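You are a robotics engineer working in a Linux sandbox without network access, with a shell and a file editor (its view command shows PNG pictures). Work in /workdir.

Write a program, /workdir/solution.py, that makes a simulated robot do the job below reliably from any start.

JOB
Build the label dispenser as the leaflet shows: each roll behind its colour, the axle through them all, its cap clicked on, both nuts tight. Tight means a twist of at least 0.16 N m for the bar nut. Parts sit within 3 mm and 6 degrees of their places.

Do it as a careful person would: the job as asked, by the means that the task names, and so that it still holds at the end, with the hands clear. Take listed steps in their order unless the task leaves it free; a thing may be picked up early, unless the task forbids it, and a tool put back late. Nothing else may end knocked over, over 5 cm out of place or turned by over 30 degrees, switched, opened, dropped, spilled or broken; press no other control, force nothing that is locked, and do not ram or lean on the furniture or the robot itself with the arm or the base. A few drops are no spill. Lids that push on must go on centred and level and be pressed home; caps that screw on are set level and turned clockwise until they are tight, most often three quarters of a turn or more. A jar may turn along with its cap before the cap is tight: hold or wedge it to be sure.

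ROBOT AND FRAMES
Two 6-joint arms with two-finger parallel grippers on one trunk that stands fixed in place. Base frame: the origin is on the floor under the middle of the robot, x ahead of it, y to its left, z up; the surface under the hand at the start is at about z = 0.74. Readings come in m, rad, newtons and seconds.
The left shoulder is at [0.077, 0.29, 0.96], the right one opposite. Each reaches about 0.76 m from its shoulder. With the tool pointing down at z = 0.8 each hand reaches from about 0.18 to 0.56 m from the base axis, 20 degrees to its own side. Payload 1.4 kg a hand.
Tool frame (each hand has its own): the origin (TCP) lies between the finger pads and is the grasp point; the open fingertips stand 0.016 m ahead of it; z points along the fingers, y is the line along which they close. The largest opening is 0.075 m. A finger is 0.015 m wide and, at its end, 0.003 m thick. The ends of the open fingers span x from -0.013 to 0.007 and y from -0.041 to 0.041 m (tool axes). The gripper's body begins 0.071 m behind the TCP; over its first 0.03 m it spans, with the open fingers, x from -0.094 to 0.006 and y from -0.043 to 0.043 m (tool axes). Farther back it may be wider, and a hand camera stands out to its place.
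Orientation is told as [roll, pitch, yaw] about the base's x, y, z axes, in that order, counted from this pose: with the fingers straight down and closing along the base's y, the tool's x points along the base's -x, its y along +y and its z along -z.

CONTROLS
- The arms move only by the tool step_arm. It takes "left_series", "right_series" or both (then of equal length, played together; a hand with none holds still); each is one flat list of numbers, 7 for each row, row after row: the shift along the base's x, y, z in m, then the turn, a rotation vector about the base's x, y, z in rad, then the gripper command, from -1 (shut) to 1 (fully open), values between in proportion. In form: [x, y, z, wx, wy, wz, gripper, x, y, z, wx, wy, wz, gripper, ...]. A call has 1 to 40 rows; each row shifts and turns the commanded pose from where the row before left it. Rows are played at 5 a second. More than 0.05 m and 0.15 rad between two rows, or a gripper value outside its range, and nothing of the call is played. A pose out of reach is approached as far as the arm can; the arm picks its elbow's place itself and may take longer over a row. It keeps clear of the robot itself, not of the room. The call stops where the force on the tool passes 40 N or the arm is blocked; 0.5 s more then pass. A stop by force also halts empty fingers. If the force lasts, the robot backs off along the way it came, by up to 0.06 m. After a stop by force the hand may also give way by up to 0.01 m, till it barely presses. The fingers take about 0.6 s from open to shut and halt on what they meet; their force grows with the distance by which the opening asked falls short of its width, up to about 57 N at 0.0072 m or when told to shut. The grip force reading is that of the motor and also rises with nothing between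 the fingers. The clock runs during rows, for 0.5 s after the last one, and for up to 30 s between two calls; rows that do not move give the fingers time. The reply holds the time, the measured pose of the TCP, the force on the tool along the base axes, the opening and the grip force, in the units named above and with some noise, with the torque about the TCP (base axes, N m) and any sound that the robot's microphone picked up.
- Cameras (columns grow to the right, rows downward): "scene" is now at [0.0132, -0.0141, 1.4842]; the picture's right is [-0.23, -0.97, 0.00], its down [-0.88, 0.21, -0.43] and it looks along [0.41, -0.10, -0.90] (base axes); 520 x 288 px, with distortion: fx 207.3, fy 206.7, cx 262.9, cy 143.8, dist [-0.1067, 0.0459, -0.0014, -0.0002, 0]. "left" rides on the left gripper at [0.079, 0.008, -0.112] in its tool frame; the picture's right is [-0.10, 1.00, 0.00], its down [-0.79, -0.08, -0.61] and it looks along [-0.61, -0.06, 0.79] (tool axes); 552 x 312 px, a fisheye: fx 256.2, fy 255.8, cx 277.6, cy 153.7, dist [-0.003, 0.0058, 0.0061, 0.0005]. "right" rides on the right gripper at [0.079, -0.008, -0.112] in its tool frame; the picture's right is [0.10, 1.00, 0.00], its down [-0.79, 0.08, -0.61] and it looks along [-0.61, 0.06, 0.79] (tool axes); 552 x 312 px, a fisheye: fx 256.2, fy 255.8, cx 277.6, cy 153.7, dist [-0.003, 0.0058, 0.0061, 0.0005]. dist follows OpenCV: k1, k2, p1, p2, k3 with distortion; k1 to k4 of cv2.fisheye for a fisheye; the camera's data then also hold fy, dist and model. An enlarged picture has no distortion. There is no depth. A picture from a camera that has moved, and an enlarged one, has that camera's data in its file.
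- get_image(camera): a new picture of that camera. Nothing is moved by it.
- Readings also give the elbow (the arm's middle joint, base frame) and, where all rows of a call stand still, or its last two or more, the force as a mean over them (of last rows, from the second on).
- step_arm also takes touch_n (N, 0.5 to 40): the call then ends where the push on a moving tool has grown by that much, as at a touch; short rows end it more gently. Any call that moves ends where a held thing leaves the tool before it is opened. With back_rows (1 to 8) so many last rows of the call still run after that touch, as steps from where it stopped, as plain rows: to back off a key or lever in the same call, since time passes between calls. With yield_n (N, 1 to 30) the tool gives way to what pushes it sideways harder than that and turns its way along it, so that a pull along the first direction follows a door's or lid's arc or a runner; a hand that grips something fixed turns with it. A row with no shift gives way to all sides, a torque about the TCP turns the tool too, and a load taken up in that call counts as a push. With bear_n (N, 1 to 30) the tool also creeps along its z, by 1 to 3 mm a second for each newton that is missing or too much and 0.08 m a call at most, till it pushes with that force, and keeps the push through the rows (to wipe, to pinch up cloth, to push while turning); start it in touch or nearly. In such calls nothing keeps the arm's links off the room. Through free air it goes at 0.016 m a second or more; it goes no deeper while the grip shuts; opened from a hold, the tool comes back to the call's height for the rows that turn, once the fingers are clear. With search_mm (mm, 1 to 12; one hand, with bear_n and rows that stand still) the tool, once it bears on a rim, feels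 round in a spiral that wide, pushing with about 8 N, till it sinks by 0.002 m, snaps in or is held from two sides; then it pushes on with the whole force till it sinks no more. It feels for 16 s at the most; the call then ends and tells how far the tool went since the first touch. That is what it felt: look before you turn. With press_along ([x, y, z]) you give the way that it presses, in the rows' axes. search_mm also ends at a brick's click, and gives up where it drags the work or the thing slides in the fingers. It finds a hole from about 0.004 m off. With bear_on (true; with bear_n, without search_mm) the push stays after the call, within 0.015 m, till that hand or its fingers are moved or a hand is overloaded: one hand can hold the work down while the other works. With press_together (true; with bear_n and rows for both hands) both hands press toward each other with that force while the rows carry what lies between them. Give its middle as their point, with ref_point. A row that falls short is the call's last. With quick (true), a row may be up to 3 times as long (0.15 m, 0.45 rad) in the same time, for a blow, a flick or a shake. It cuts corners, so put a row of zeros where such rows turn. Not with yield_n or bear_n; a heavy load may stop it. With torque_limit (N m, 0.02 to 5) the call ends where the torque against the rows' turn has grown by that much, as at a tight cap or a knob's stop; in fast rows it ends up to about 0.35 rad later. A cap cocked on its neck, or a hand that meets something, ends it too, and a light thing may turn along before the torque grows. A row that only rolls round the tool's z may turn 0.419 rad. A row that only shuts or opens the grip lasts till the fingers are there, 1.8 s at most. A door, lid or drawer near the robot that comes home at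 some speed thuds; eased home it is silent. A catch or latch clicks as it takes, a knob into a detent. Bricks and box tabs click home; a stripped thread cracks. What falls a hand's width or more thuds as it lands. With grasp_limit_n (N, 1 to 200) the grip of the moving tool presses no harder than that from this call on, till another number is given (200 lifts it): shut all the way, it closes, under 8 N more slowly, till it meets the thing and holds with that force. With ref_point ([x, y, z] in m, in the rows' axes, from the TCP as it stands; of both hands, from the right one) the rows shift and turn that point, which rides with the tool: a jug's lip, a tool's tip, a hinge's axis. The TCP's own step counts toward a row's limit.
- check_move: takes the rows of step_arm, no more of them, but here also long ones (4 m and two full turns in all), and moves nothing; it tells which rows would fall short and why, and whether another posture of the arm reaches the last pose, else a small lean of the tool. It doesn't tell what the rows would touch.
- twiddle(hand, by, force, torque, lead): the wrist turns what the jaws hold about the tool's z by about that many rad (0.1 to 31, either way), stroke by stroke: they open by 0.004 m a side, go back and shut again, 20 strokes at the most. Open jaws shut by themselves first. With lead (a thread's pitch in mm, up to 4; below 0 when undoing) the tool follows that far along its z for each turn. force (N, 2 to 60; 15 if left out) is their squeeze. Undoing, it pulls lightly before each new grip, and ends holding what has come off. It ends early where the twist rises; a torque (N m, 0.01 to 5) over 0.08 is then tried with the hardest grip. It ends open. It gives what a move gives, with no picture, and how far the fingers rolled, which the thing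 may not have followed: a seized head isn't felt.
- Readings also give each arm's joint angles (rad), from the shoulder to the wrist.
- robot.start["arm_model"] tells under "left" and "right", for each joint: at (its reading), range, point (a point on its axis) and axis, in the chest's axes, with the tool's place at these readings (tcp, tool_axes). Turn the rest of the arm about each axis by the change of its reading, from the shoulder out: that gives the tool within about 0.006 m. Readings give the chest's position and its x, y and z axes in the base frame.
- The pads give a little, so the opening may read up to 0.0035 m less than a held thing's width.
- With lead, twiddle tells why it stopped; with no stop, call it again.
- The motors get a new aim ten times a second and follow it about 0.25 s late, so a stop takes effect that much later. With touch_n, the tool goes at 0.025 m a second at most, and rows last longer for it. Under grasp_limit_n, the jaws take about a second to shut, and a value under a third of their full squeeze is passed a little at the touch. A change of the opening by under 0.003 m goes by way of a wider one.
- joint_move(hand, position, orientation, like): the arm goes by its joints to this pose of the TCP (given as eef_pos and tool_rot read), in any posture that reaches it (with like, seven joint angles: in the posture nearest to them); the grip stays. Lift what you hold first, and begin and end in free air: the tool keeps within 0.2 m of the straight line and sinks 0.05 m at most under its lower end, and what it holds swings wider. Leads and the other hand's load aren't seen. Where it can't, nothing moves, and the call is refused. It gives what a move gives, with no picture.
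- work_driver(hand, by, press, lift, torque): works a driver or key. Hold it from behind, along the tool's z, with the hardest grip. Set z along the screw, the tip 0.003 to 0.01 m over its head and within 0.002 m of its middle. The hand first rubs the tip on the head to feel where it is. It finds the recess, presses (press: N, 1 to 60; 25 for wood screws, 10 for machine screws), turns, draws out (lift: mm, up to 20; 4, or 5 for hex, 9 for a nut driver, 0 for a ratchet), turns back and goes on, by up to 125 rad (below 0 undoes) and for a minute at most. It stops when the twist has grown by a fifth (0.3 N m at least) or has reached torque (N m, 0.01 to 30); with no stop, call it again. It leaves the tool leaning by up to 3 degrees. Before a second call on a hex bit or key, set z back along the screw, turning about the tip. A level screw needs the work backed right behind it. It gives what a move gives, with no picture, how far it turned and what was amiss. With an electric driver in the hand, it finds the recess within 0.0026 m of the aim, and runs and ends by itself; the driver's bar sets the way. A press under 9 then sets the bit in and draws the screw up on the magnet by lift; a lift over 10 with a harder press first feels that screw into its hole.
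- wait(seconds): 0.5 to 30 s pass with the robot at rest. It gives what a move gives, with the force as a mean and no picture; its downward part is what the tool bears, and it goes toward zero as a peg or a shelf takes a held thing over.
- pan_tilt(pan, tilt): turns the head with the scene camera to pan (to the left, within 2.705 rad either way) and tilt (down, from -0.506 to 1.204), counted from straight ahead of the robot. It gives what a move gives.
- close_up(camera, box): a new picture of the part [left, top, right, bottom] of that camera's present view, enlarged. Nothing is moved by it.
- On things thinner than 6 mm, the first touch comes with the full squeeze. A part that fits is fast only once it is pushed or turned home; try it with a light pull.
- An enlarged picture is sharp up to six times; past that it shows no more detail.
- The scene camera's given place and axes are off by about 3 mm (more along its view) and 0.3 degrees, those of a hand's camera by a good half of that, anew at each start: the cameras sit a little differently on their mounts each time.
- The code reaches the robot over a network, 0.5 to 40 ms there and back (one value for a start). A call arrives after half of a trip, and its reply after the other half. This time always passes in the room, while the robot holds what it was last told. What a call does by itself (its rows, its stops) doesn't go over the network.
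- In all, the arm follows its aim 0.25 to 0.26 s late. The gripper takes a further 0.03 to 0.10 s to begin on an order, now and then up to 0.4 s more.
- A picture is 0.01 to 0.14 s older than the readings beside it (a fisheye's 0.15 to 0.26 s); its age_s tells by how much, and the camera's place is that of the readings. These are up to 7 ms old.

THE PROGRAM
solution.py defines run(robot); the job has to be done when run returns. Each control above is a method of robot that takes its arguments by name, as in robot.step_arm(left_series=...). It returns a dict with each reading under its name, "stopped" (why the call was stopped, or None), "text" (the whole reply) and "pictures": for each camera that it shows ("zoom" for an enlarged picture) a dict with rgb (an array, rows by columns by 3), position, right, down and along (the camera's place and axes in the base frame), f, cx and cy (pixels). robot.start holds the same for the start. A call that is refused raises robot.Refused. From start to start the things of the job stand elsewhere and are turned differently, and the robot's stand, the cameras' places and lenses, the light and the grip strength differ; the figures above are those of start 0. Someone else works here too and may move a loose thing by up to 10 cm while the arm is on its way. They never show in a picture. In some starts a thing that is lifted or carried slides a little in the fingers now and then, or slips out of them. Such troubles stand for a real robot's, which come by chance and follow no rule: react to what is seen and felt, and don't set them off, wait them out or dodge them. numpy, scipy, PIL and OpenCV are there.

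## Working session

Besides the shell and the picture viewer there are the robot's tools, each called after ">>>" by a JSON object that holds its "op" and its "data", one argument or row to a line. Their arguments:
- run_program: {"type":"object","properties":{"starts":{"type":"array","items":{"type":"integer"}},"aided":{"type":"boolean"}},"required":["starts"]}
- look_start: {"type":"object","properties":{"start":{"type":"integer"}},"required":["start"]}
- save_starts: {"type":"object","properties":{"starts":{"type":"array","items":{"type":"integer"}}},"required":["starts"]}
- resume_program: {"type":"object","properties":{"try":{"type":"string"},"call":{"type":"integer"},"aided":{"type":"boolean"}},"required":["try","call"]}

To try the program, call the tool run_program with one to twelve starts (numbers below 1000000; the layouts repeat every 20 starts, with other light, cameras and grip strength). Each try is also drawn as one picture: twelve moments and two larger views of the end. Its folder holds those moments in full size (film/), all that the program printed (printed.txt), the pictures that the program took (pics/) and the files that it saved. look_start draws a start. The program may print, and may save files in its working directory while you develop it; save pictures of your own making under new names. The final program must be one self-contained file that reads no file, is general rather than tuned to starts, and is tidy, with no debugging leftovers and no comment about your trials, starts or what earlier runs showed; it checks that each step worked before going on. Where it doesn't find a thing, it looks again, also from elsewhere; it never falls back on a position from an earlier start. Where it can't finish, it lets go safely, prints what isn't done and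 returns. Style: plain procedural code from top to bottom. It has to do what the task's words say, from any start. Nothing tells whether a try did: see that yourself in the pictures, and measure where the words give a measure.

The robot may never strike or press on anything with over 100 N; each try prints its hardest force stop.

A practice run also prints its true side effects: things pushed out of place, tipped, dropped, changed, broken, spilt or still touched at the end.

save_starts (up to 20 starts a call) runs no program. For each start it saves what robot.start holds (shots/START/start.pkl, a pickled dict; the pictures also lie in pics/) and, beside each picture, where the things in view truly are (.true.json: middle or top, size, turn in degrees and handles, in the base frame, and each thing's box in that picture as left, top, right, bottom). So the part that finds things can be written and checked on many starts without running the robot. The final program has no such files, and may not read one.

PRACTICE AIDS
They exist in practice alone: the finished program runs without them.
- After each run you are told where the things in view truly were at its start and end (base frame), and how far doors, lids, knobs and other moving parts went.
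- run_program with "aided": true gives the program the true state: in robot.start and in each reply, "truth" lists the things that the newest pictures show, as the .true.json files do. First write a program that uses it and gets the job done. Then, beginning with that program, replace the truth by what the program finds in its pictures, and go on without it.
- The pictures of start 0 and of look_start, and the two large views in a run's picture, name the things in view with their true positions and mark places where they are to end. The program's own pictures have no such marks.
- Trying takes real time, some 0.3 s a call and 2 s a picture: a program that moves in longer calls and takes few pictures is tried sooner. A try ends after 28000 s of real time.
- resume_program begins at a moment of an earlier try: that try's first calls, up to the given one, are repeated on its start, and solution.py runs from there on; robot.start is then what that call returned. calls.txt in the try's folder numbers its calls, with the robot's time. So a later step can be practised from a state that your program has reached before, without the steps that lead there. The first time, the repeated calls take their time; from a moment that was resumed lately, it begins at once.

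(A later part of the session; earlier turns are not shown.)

>>> {"op": "run_program", "data": {
  "starts": [121,131,128,127,353,365,303,375,351,315,305,340],
  "aided": true
}}

```text
start 121: the program ran to its end; ended at 1454 s after 1156 calls; force stops 0; side effects: none; picture: runs/038_start121/film.png
truly, at the start (base frame, m): end plate middle [0.307, 0.232, 0.787], turned -90.0 degrees; divider middle [0.307, 0.306, 0.787], turned -90.0 degrees; divider middle [0.307, 0.084, 0.787], turned -90.0 degrees; divider middle [0.307, 0.195, 0.787], turned -90.0 degrees; divider middle [0.307, 0.269, 0.787], turned -90.0 degrees; divider middle [0.307, 0.158, 0.787], turned -90.0 degrees; end plate middle [0.307, 0.121, 0.787], turned -90.0 degrees; red label roll middle [0.282, -0.475, 0.779], turned -51.0 degrees; orange label roll middle [0.397, -0.315, 0.779], turned -51.0 degrees; yellow label roll middle [0.282, -0.395, 0.779], turned -51.0 degrees; green label roll middle [0.282, -0.315, 0.779], turned -51.0 degrees; blue label roll middle [0.397, -0.475, 0.779], turned -51.0 degrees; purple label roll middle [0.397, -0.395, 0.779], turned -51.0 degrees; axle middle [0.417, -0.104, 0.768], turned -19.0 degrees; guide bar middle [0.469, -0.1, 0.765], turned -90.0 degrees; axle cap middle [0.442, 0.157, 0.759], turned -110.0 degrees
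truly, at the end (base frame, m): end plate middle [0.333, 0.002, 0.793], turned -90.0 degrees; divider middle [0.333, -0.032, 0.793], turned -90.0 degrees; divider middle [0.332, -0.168, 0.793], turned -90.0 degrees; divider middle [0.332, -0.1, 0.793], turned -90.0 degrees; divider middle [0.333, -0.066, 0.793], turned -90.0 degrees; divider middle [0.332, -0.134, 0.793], turned -90.0 degrees; end plate middle [0.332, -0.201, 0.793], turned -90.0 degrees; red label roll middle [0.333, -0.015, 0.801], turned 0.0 degrees; orange label roll middle [0.333, -0.049, 0.801], turned 0.0 degrees; yellow label roll middle [0.333, -0.083, 0.801], turned 0.0 degrees; green label roll middle [0.332, -0.118, 0.801], turned 0.0 degrees; blue label roll middle [0.332, -0.151, 0.801], turned 0.0 degrees; purple label roll middle [0.332, -0.183, 0.801], turned 0.0 degrees; axle middle [0.332, -0.103, 0.8], turned -4.0 degrees; guide bar middle [0.28, -0.099, 0.779], turned -90.0 degrees; axle cap middle [0.333, 0.016, 0.8], turned 0.0 degrees
Trying again: the nut 2 is not where it was.
The dispenser is built.

start 131: the program ran to its end; ended at 1366 s after 1104 calls; force stops 0; side effects: none; picture: runs/038_start131/film.png
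truly, at the start (base frame, m): end plate middle [0.307, 0.182, 0.787], turned -90.0 degrees; divider middle [0.307, 0.256, 0.787], turned -90.0 degrees; divider middle [0.307, 0.034, 0.787], turned -90.0 degrees; divider middle [0.307, 0.145, 0.787], turned -90.0 degrees; divider middle [0.307, 0.219, 0.787], turned -90.0 degrees; divider middle [0.307, 0.108, 0.787], turned -90.0 degrees; end plate middle [0.307, 0.071, 0.787], turned -90.0 degrees; red label roll middle [0.282, -0.525, 0.779], turned -51.0 degrees; orange label roll middle [0.397, -0.365, 0.779], turned -51.0 degrees; yellow label roll middle [0.282, -0.445, 0.779], turned -51.0 degrees; green label roll middle [0.282, -0.365, 0.779], turned -51.0 degrees; blue label roll middle [0.397, -0.525, 0.779], turned -51.0 degrees; purple label roll middle [0.397, -0.445, 0.779], turned -51.0 degrees; axle middle [0.417, -0.154, 0.768], turned -19.0 degrees; guide bar middle [0.469, -0.15, 0.765], turned -90.0 degrees; axle cap middle [0.421, 0.002, 0.759], turned -1.0 degrees
truly, at the end (base frame, m): end plate middle [0.333, -0.049, 0.793], turned -90.0 degrees; divider middle [0.333, -0.082, 0.793], turned -90.0 degrees; divider middle [0.332, -0.218, 0.793], turned -90.0 degrees; divider middle [0.333, -0.15, 0.793], turned -91.0 degrees; divider middle [0.333, -0.117, 0.793], turned -90.0 degrees; divider middle [0.333, -0.184, 0.793], turned -90.0 degrees; end plate middle [0.332, -0.252, 0.793], turned -90.0 degrees; red label roll middle [0.333, -0.067, 0.801], turned 0.0 degrees; orange label roll middle [0.333, -0.1, 0.801], turned 0.0 degrees; yellow label roll middle [0.333, -0.134, 0.801], turned 0.0 degrees; green label roll middle [0.333, -0.167, 0.801], turned 0.0 degrees; blue label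 roll middle [0.333, -0.201, 0.801], turned 0.0 degrees; purple label roll middle [0.332, -0.234, 0.801], turned 0.0 degrees; axle middle [0.333, -0.154, 0.8], turned 180.0 degrees; guide bar middle [0.281, -0.149, 0.779], turned -90.0 degrees; axle cap middle [0.333, -0.035, 0.8], turned 180.0 degrees
Trying again: the axle is not seen between the fingers.
The dispenser is built.

start 128: the program ran to its end; ended at 1497 s after 1193 calls; force stops 0; side effects: none; picture: runs/038_start128/film.png
truly, at the start (base frame, m): end plate middle [0.357, 0.182, 0.787], turned -90.0 degrees; divider middle [0.357, 0.256, 0.787], turned -90.0 degrees; divider middle [0.357, 0.034, 0.787], turned -90.0 degrees; divider middle [0.357, 0.145, 0.787], turned -90.0 degrees; divider middle [0.357, 0.219, 0.787], turned -90.0 degrees; divider middle [0.357, 0.108, 0.787], turned -90.0 degrees; end plate middle [0.357, 0.071, 0.787], turned -90.0 degrees; red label roll middle [0.332, -0.525, 0.779], turned -51.0 degrees; orange label roll middle [0.447, -0.365, 0.779], turned -51.0 degrees; yellow label roll middle [0.332, -0.445, 0.779], turned -51.0 degrees; green label roll middle [0.332, -0.365, 0.779], turned -51.0 degrees; blue label roll middle [0.447, -0.525, 0.779], turned -51.0 degrees; purple label roll middle [0.447, -0.445, 0.779], turned -51.0 degrees; axle middle [0.467, -0.154, 0.768], turned -19.0 degrees; guide bar middle [0.519, -0.15, 0.765], turned -90.0 degrees; axle cap middle [0.482, 0.07, 0.759], turned -90.0 degrees
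truly, at the end (base frame, m): end plate middle [0.383, -0.048, 0.793], turned -90.0 degrees; divider middle [0.383, -0.082, 0.793], turned -90.0 degrees; divider middle [0.382, -0.218, 0.793], turned -90.0 degrees; divider middle [0.382, -0.15, 0.793], turned -90.0 degrees; divider middle [0.383, -0.116, 0.793], turned -90.0 degrees; divider middle [0.382, -0.184, 0.793], turned -90.0 degrees; end plate middle [0.382, -0.252, 0.793], turned -90.0 degrees; red label roll middle [0.383, -0.067, 0.801], turned 0.0 degrees; orange label roll middle [0.383, -0.101, 0.801], turned 0.0 degrees; yellow label roll middle [0.382, -0.133, 0.801], turned 0.0 degrees; green label roll middle [0.382, -0.166, 0.801], turned 0.0 degrees; blue label roll middle [0.382, -0.201, 0.801], turned 0.0 degrees; purple label roll middle [0.382, -0.234, 0.801], turned 0.0 degrees; axle middle [0.382, -0.154, 0.8], turned 180.0 degrees; guide bar middle [0.331, -0.15, 0.779], turned -90.0 degrees; axle cap middle [0.383, -0.035, 0.8], turned 180.0 degrees
Trying again: the bar slipped out of the right hand.
The dispenser is built.

start 127: the program ran to its end; ended at 1308 s after 1044 calls; force stops 0; side effects: none; picture: runs/038_start127/film.png
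truly, at the start (base frame, m): end plate middle [0.357, 0.232, 0.787], turned -90.0 degrees; divider middle [0.357, 0.306, 0.787], turned -90.0 degrees; divider middle [0.357, 0.084, 0.787], turned -90.0 degrees; divider middle [0.357, 0.195, 0.787], turned -90.0 degrees; divider middle [0.357, 0.269, 0.787], turned -90.0 degrees; divider middle [0.357, 0.158, 0.787], turned -90.0 degrees; end plate middle [0.357, 0.121, 0.787], turned -90.0 degrees; red label roll middle [0.332, -0.475, 0.779], turned -51.0 degrees; orange label roll middle [0.447, -0.315, 0.779], turned -51.0 degrees; yellow label roll middle [0.332, -0.395, 0.779], turned -51.0 degrees; green label roll middle [0.332, -0.315, 0.779], turned -51.0 degrees; blue label roll middle [0.447, -0.475, 0.779], turned -51.0 degrees; purple label roll middle [0.447, -0.395, 0.779], turned -51.0 degrees; axle middle [0.467, -0.104, 0.768], turned -19.0 degrees; guide bar middle [0.519, -0.1, 0.765], turned -90.0 degrees; axle cap middle [0.5, 0.076, 0.759], turned -97.0 degrees
truly, at the end (base frame, m): end plate middle [0.383, 0.002, 0.793], turned -90.0 degrees; divider middle [0.383, -0.032, 0.793], turned -90.0 degrees; divider middle [0.383, -0.168, 0.793], turned -90.0 degrees; divider middle [0.383, -0.1, 0.793], turned -90.0 degrees; divider middle [0.383, -0.066, 0.793], turned -90.0 degrees; divider middle [0.383, -0.133, 0.793], turned -90.0 degrees; end plate middle [0.383, -0.202, 0.793], turned -90.0 degrees; red label roll middle [0.383, -0.015, 0.801], turned 0.0 degrees; orange label roll middle [0.383, -0.05, 0.801], turned 0.0 degrees; yellow label roll middle [0.383, -0.083, 0.801], turned 0.0 degrees; green label roll middle [0.383, -0.117, 0.801], turned 0.0 degrees; blue label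 roll middle [0.383, -0.151, 0.801], turned 0.0 degrees; purple label roll middle [0.383, -0.184, 0.801], turned 0.0 degrees; axle middle [0.383, -0.104, 0.8], turned -171.0 degrees; guide bar middle [0.331, -0.1, 0.779], turned -90.0 degrees; axle cap middle [0.383, 0.015, 0.8], turned 180.0 degrees
Trying again: the nut 1 needs another grip.
The dispenser is built.

start 353: the program ran to its end; ended at 1300 s after 1046 calls; force stops 0; side effects: none; picture: runs/038_start353/film.png
truly, at the start (base frame, m): end plate middle [0.407, 0.332, 0.787], turned -90.0 degrees; divider middle [0.407, 0.406, 0.787], turned -90.0 degrees; divider middle [0.407, 0.184, 0.787], turned -90.0 degrees; divider middle [0.407, 0.295, 0.787], turned -90.0 degrees; divider middle [0.407, 0.369, 0.787], turned -90.0 degrees; divider middle [0.407, 0.258, 0.787], turned -90.0 degrees; end plate middle [0.407, 0.221, 0.787], turned -90.0 degrees; red label roll middle [0.382, -0.375, 0.779], turned -51.0 degrees; orange label roll middle [0.497, -0.215, 0.779], turned -51.0 degrees; yellow label roll middle [0.382, -0.295, 0.779], turned -51.0 degrees; green label roll middle [0.382, -0.215, 0.779], turned -51.0 degrees; blue label roll middle [0.497, -0.375, 0.779], turned -51.0 degrees; purple label roll middle [0.497, -0.295, 0.779], turned -51.0 degrees; axle middle [0.517, -0.004, 0.768], turned -19.0 degrees; guide bar middle [0.569, 0.0, 0.765], turned -90.0 degrees; axle cap middle [0.542, 0.173, 0.759], turned 93.0 degrees
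truly, at the end (base frame, m): end plate middle [0.433, 0.1, 0.793], turned -90.0 degrees; divider middle [0.433, 0.068, 0.793], turned -90.0 degrees; divider middle [0.432, -0.068, 0.793], turned -90.0 degrees; divider middle [0.433, 0.0, 0.793], turned -90.0 degrees; divider middle [0.433, 0.034, 0.793], turned -90.0 degrees; divider middle [0.432, -0.034, 0.793], turned -90.0 degrees; end plate middle [0.432, -0.101, 0.793], turned -90.0 degrees; red label roll middle [0.433, 0.083, 0.801], turned 0.0 degrees; orange label roll middle [0.433, 0.05, 0.801], turned 0.0 degrees; yellow label roll middle [0.433, 0.017, 0.801], turned 0.0 degrees; green label roll middle [0.433, -0.017, 0.801], turned 0.0 degrees; blue label roll middle [0.432, -0.051, 0.801], turned 0.0 degrees; purple label roll middle [0.432, -0.084, 0.801], turned 180.0 degrees; axle middle [0.433, -0.003, 0.8], turned 180.0 degrees; guide bar middle [0.381, -0.001, 0.779], turned -90.0 degrees; axle cap middle [0.433, 0.116, 0.8], turned 180.0 degrees
Trying again: the cap is not where it was.
The dispenser is built.

start 365: the program ran to its end; ended at 1231 s after 951 calls; force stops 0; side effects: none; picture: runs/038_start365/film.png
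truly, at the start (base frame, m): end plate middle [0.357, 0.282, 0.787], turned -90.0 degrees; divider middle [0.357, 0.356, 0.787], turned -90.0 degrees; divider middle [0.357, 0.134, 0.787], turned -90.0 degrees; divider middle [0.357, 0.245, 0.787], turned -90.0 degrees; divider middle [0.357, 0.319, 0.787], turned -90.0 degrees; divider middle [0.357, 0.208, 0.787], turned -90.0 degrees; end plate middle [0.357, 0.171, 0.787], turned -90.0 degrees; red label roll middle [0.332, -0.425, 0.779], turned -51.0 degrees; orange label roll middle [0.447, -0.265, 0.779], turned -51.0 degrees; yellow label roll middle [0.332, -0.345, 0.779], turned -51.0 degrees; green label roll middle [0.332, -0.265, 0.779], turned -51.0 degrees; blue label roll middle [0.447, -0.425, 0.779], turned -51.0 degrees; purple label roll middle [0.447, -0.345, 0.779], turned -51.0 degrees; axle middle [0.467, -0.054, 0.768], turned -19.0 degrees; guide bar middle [0.519, -0.05, 0.765], turned -90.0 degrees; axle cap middle [0.485, 0.129, 0.759], turned -104.0 degrees
truly, at the end (base frame, m): end plate middle [0.383, 0.051, 0.793], turned -90.0 degrees; divider middle [0.383, 0.018, 0.793], turned -90.0 degrees; divider middle [0.383, -0.118, 0.793], turned -90.0 degrees; divider middle [0.383, -0.05, 0.793], turned -90.0 degrees; divider middle [0.383, -0.016, 0.793], turned -90.0 degrees; divider middle [0.383, -0.084, 0.793], turned -90.0 degrees; end plate middle [0.382, -0.152, 0.793], turned -90.0 degrees; red label roll middle [0.383, 0.034, 0.801], turned 0.0 degrees; orange label roll middle [0.382, 0.0, 0.801], turned 0.0 degrees; yellow label roll middle [0.382, -0.034, 0.801], turned 0.0 degrees; green label roll middle [0.382, -0.067, 0.801], turned 0.0 degrees; blue label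 roll middle [0.382, -0.101, 0.801], turned 0.0 degrees; purple label roll middle [0.382, -0.133, 0.801], turned 0.0 degrees; axle middle [0.383, -0.054, 0.8], turned -178.0 degrees; guide bar middle [0.331, -0.049, 0.779], turned -90.0 degrees; axle cap middle [0.383, 0.065, 0.8], turned 179.0 degrees
The dispenser is built.

start 303: the program ran to its end; ended at 1264 s after 999 calls; force stops 0; side effects: none; picture: runs/038_start303/film.png
truly, at the start (base frame, m): end plate middle [0.307, 0.332, 0.787], turned -90.0 degrees; divider middle [0.307, 0.406, 0.787], turned -90.0 degrees; divider middle [0.307, 0.184, 0.787], turned -90.0 degrees; divider middle [0.307, 0.295, 0.787], turned -90.0 degrees; divider middle [0.307, 0.369, 0.787], turned -90.0 degrees; divider middle [0.307, 0.258, 0.787], turned -90.0 degrees; end plate middle [0.307, 0.221, 0.787], turned -90.0 degrees; red label roll middle [0.282, -0.375, 0.779], turned -51.0 degrees; orange label roll middle [0.397, -0.215, 0.779], turned -51.0 degrees; yellow label roll middle [0.282, -0.295, 0.779], turned -51.0 degrees; green label roll middle [0.282, -0.215, 0.779], turned -51.0 degrees; blue label roll middle [0.397, -0.375, 0.779], turned -51.0 degrees; purple label roll middle [0.397, -0.295, 0.779], turned -51.0 degrees; axle middle [0.417, -0.004, 0.768], turned -19.0 degrees; guide bar middle [0.469, 0.0, 0.765], turned -90.0 degrees; axle cap middle [0.432, 0.16, 0.759], turned 33.0 degrees
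truly, at the end (base frame, m): end plate middle [0.333, 0.102, 0.793], turned -90.0 degrees; divider middle [0.333, 0.068, 0.793], turned -90.0 degrees; divider middle [0.332, -0.068, 0.793], turned -90.0 degrees; divider middle [0.333, 0.0, 0.793], turned -90.0 degrees; divider middle [0.333, 0.034, 0.793], turned -90.0 degrees; divider middle [0.333, -0.033, 0.793], turned -90.0 degrees; end plate middle [0.332, -0.101, 0.793], turned -90.0 degrees; red label roll middle [0.333, 0.084, 0.801], turned 0.0 degrees; orange label roll middle [0.333, 0.051, 0.801], turned 0.0 degrees; yellow label roll middle [0.332, 0.016, 0.801], turned 0.0 degrees; green label roll middle [0.332, -0.018, 0.801], turned 0.0 degrees; blue label roll middle [0.332, -0.052, 0.801], turned 0.0 degrees; purple label roll middle [0.332, -0.083, 0.801], turned 0.0 degrees; axle middle [0.333, -0.003, 0.8], turned -156.0 degrees; guide bar middle [0.28, 0.0, 0.779], turned -90.0 degrees; axle cap middle [0.333, 0.116, 0.8], turned 180.0 degrees
The dispenser is built.

start 375: the program ran to its end; ended at 1244 s after 1008 calls; force stops 0; side effects: none; picture: runs/038_start375/film.png
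truly, at the start (base frame, m): end plate middle [0.407, 0.382, 0.787], turned -90.0 degrees; divider middle [0.407, 0.456, 0.787], turned -90.0 degrees; divider middle [0.407, 0.234, 0.787], turned -90.0 degrees; divider middle [0.407, 0.345, 0.787], turned -90.0 degrees; divider middle [0.407, 0.419, 0.787], turned -90.0 degrees; divider middle [0.407, 0.308, 0.787], turned -90.0 degrees; end plate middle [0.407, 0.271, 0.787], turned -90.0 degrees; red label roll middle [0.382, -0.325, 0.779], turned -51.0 degrees; orange label roll middle [0.497, -0.165, 0.779], turned -51.0 degrees; yellow label roll middle [0.382, -0.245, 0.779], turned -51.0 degrees; green label roll middle [0.382, -0.165, 0.779], turned -51.0 degrees; blue label roll middle [0.497, -0.325, 0.779], turned -51.0 degrees; purple label roll middle [0.497, -0.245, 0.779], turned -51.0 degrees; axle middle [0.517, 0.046, 0.768], turned -19.0 degrees; guide bar middle [0.569, 0.05, 0.765], turned -90.0 degrees; axle cap middle [0.536, 0.257, 0.759], turned 81.0 degrees
truly, at the end (base frame, m): end plate middle [0.433, 0.152, 0.793], turned -90.0 degrees; divider middle [0.433, 0.119, 0.793], turned -90.0 degrees; divider middle [0.433, -0.018, 0.793], turned -90.0 degrees; divider middle [0.433, 0.051, 0.793], turned -90.0 degrees; divider middle [0.433, 0.085, 0.793], turned -90.0 degrees; divider middle [0.433, 0.017, 0.793], turned -90.0 degrees; end plate middle [0.432, -0.051, 0.793], turned -90.0 degrees; red label roll middle [0.432, 0.135, 0.801], turned 0.0 degrees; orange label roll middle [0.432, 0.101, 0.801], turned 0.0 degrees; yellow label roll middle [0.432, 0.068, 0.801], turned 0.0 degrees; green label roll middle [0.432, 0.033, 0.801], turned 0.0 degrees; blue label roll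 middle [0.432, 0.0, 0.801], turned 0.0 degrees; purple label roll middle [0.432, -0.032, 0.801], turned 0.0 degrees; axle middle [0.433, 0.047, 0.8], turned 179.0 degrees; guide bar middle [0.38, 0.051, 0.779], turned -90.0 degrees; axle cap middle [0.433, 0.166, 0.8], turned 180.0 degrees
The dispenser is built.

start 351: the program ran to its end; ended at 1391 s after 1108 calls; force stops 0; side effects: none; picture: runs/038_start351/film.png
truly, at the start (base frame, m): end plate middle [0.307, 0.182, 0.787], turned -90.0 degrees; divider middle [0.307, 0.256, 0.787], turned -90.0 degrees; divider middle [0.307, 0.034, 0.787], turned -90.0 degrees; divider middle [0.307, 0.145, 0.787], turned -90.0 degrees; divider middle [0.307, 0.219, 0.787], turned -90.0 degrees; divider middle [0.307, 0.108, 0.787], turned -90.0 degrees; end plate middle [0.307, 0.071, 0.787], turned -90.0 degrees; red label roll middle [0.282, -0.525, 0.779], turned -51.0 degrees; orange label roll middle [0.397, -0.365, 0.779], turned -51.0 degrees; yellow label roll middle [0.282, -0.445, 0.779], turned -51.0 degrees; green label roll middle [0.282, -0.365, 0.779], turned -51.0 degrees; blue label roll middle [0.397, -0.525, 0.779], turned -51.0 degrees; purple label roll middle [0.397, -0.445, 0.779], turned -51.0 degrees; axle middle [0.417, -0.154, 0.768], turned -19.0 degrees; guide bar middle [0.469, -0.15, 0.765], turned -90.0 degrees; axle cap middle [0.421, 0.002, 0.759], turned -1.0 degrees
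truly, at the end (base frame, m): end plate middle [0.333, -0.049, 0.793], turned -90.0 degrees; divider middle [0.333, -0.083, 0.793], turned -90.0 degrees; divider middle [0.333, -0.218, 0.793], turned -90.0 degrees; divider middle [0.333, -0.15, 0.793], turned -90.0 degrees; divider middle [0.333, -0.116, 0.793], turned -90.0 degrees; divider middle [0.333, -0.184, 0.793], turned -90.0 degrees; end plate middle [0.333, -0.252, 0.793], turned -90.0 degrees; red label roll middle [0.333, -0.068, 0.801], turned 0.0 degrees; orange label roll middle [0.333, -0.101, 0.801], turned 0.0 degrees; yellow label roll middle [0.333, -0.134, 0.801], turned 0.0 degrees; green label roll middle [0.333, -0.167, 0.801], turned 0.0 degrees; blue label roll middle [0.333, -0.201, 0.801], turned 0.0 degrees; purple label roll middle [0.333, -0.235, 0.801], turned 0.0 degrees; axle middle [0.333, -0.154, 0.8], turned 180.0 degrees; guide bar middle [0.281, -0.15, 0.779], turned -90.0 degrees; axle cap middle [0.333, -0.035, 0.8], turned 180.0 degrees
Trying again: the axle is not seen between the fingers.
The dispenser is built.

start 315: the program ran to its end; ended at 1250 s after 999 calls; force stops 0; side effects: none; picture: runs/038_start315/film.png
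truly, at the start (base frame, m): end plate middle [0.407, 0.382, 0.787], turned -90.0 degrees; divider middle [0.407, 0.456, 0.787], turned -90.0 degrees; divider middle [0.407, 0.234, 0.787], turned -90.0 degrees; divider middle [0.407, 0.345, 0.787], turned -90.0 degrees; divider middle [0.407, 0.419, 0.787], turned -90.0 degrees; divider middle [0.407, 0.308, 0.787], turned -90.0 degrees; end plate middle [0.407, 0.271, 0.787], turned -90.0 degrees; red label roll middle [0.382, -0.325, 0.779], turned -51.0 degrees; orange label roll middle [0.497, -0.165, 0.779], turned -51.0 degrees; yellow label roll middle [0.382, -0.245, 0.779], turned -51.0 degrees; green label roll middle [0.382, -0.165, 0.779], turned -51.0 degrees; blue label roll middle [0.497, -0.325, 0.779], turned -51.0 degrees; purple label roll middle [0.497, -0.245, 0.779], turned -51.0 degrees; axle middle [0.517, 0.046, 0.768], turned -19.0 degrees; guide bar middle [0.569, 0.05, 0.765], turned -90.0 degrees; axle cap middle [0.536, 0.257, 0.759], turned 81.0 degrees
truly, at the end (base frame, m): end plate middle [0.433, 0.152, 0.793], turned -90.0 degrees; divider middle [0.432, 0.118, 0.793], turned -90.0 degrees; divider middle [0.432, -0.017, 0.793], turned -90.0 degrees; divider middle [0.432, 0.051, 0.793], turned -90.0 degrees; divider middle [0.432, 0.085, 0.793], turned -90.0 degrees; divider middle [0.432, 0.017, 0.793], turned -90.0 degrees; end plate middle [0.432, -0.051, 0.793], turned -90.0 degrees; red label roll middle [0.432, 0.136, 0.801], turned 0.0 degrees; orange label roll middle [0.432, 0.102, 0.801], turned 0.0 degrees; yellow label roll middle [0.432, 0.067, 0.801], turned 0.0 degrees; green label roll middle [0.432, 0.033, 0.801], turned 0.0 degrees; blue label roll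 middle [0.432, -0.001, 0.801], turned 0.0 degrees; purple label roll middle [0.432, -0.035, 0.801], turned 0.0 degrees; axle middle [0.432, 0.048, 0.8], turned 4.0 degrees; guide bar middle [0.38, 0.05, 0.779], turned -90.0 degrees; axle cap middle [0.433, 0.166, 0.8], turned 180.0 degrees
The dispenser is built.

start 305: the program ran to its end; ended at 1375 s after 1063 calls; force stops 0; side effects: none; picture: runs/038_start305/film.png
truly, at the start (base frame, m): end plate middle [0.357, 0.282, 0.787], turned -90.0 degrees; divider middle [0.357, 0.356, 0.787], turned -90.0 degrees; divider middle [0.357, 0.134, 0.787], turned -90.0 degrees; divider middle [0.357, 0.245, 0.787], turned -90.0 degrees; divider middle [0.357, 0.319, 0.787], turned -90.0 degrees; divider middle [0.357, 0.208, 0.787], turned -90.0 degrees; end plate middle [0.357, 0.171, 0.787], turned -90.0 degrees; red label roll middle [0.332, -0.425, 0.779], turned -51.0 degrees; orange label roll middle [0.447, -0.265, 0.779], turned -51.0 degrees; yellow label roll middle [0.332, -0.345, 0.779], turned -51.0 degrees; green label roll middle [0.332, -0.265, 0.779], turned -51.0 degrees; blue label roll middle [0.447, -0.425, 0.779], turned -51.0 degrees; purple label roll middle [0.447, -0.345, 0.779], turned -51.0 degrees; axle middle [0.467, -0.054, 0.768], turned -19.0 degrees; guide bar middle [0.519, -0.05, 0.765], turned -90.0 degrees; axle cap middle [0.485, 0.129, 0.759], turned -104.0 degrees
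truly, at the end (base frame, m): end plate middle [0.383, 0.052, 0.793], turned -91.0 degrees; divider middle [0.383, 0.018, 0.793], turned -90.0 degrees; divider middle [0.382, -0.118, 0.793], turned -90.0 degrees; divider middle [0.383, -0.05, 0.793], turned -90.0 degrees; divider middle [0.383, -0.016, 0.793], turned -90.0 degrees; divider middle [0.383, -0.084, 0.793], turned -90.0 degrees; end plate middle [0.382, -0.151, 0.793], turned -90.0 degrees; red label roll middle [0.382, 0.033, 0.801], turned 0.0 degrees; orange label roll middle [0.382, 0.0, 0.801], turned 0.0 degrees; yellow label roll middle [0.382, -0.033, 0.801], turned 0.0 degrees; green label roll middle [0.382, -0.067, 0.801], turned 0.0 degrees; blue label roll middle [0.382, -0.101, 0.801], turned 0.0 degrees; purple label roll middle [0.382, -0.134, 0.801], turned 0.0 degrees; axle middle [0.383, -0.053, 0.8], turned 165.0 degrees; guide bar middle [0.331, -0.05, 0.779], turned -90.0 degrees; axle cap middle [0.383, 0.066, 0.8], turned -180.0 degrees
Trying again: the nut 2 is not where it was.
The dispenser is built.

start 340: the program ran to its end; ended at 1312 s after 1070 calls; force stops 0; side effects: none; picture: runs/038_start340/film.png
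truly, at the start (base frame, m): end plate middle [0.307, 0.232, 0.787], turned -90.0 degrees; divider middle [0.307, 0.306, 0.787], turned -90.0 degrees; divider middle [0.307, 0.084, 0.787], turned -90.0 degrees; divider middle [0.307, 0.195, 0.787], turned -90.0 degrees; divider middle [0.307, 0.269, 0.787], turned -90.0 degrees; divider middle [0.307, 0.158, 0.787], turned -90.0 degrees; end plate middle [0.307, 0.121, 0.787], turned -90.0 degrees; red label roll middle [0.282, -0.475, 0.779], turned -51.0 degrees; orange label roll middle [0.397, -0.315, 0.779], turned -51.0 degrees; yellow label roll middle [0.282, -0.395, 0.779], turned -51.0 degrees; green label roll middle [0.282, -0.315, 0.779], turned -51.0 degrees; blue label roll middle [0.397, -0.475, 0.779], turned -51.0 degrees; purple label roll middle [0.397, -0.395, 0.779], turned -51.0 degrees; axle middle [0.417, -0.104, 0.768], turned -19.0 degrees; guide bar middle [0.469, -0.1, 0.765], turned -90.0 degrees; axle cap middle [0.412, 0.089, 0.759], turned -138.0 degrees
truly, at the end (base frame, m): end plate middle [0.333, 0.002, 0.793], turned -90.0 degrees; divider middle [0.333, -0.034, 0.793], turned -90.0 degrees; divider middle [0.333, -0.168, 0.793], turned -90.0 degrees; divider middle [0.333, -0.1, 0.793], turned -90.0 degrees; divider middle [0.333, -0.066, 0.793], turned -90.0 degrees; divider middle [0.333, -0.134, 0.793], turned -90.0 degrees; end plate middle [0.333, -0.202, 0.793], turned -90.0 degrees; red label roll middle [0.333, -0.016, 0.801], turned 0.0 degrees; orange label roll middle [0.333, -0.05, 0.801], turned 0.0 degrees; yellow label roll middle [0.333, -0.084, 0.801], turned 0.0 degrees; green label roll middle [0.333, -0.117, 0.801], turned 0.0 degrees; blue label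 roll middle [0.333, -0.151, 0.801], turned 0.0 degrees; purple label roll middle [0.333, -0.184, 0.801], turned 0.0 degrees; axle middle [0.333, -0.104, 0.8], turned -176.0 degrees; guide bar middle [0.281, -0.1, 0.779], turned -90.0 degrees; axle cap middle [0.334, 0.015, 0.8], turned 0.0 degrees
The dispenser is built.
```

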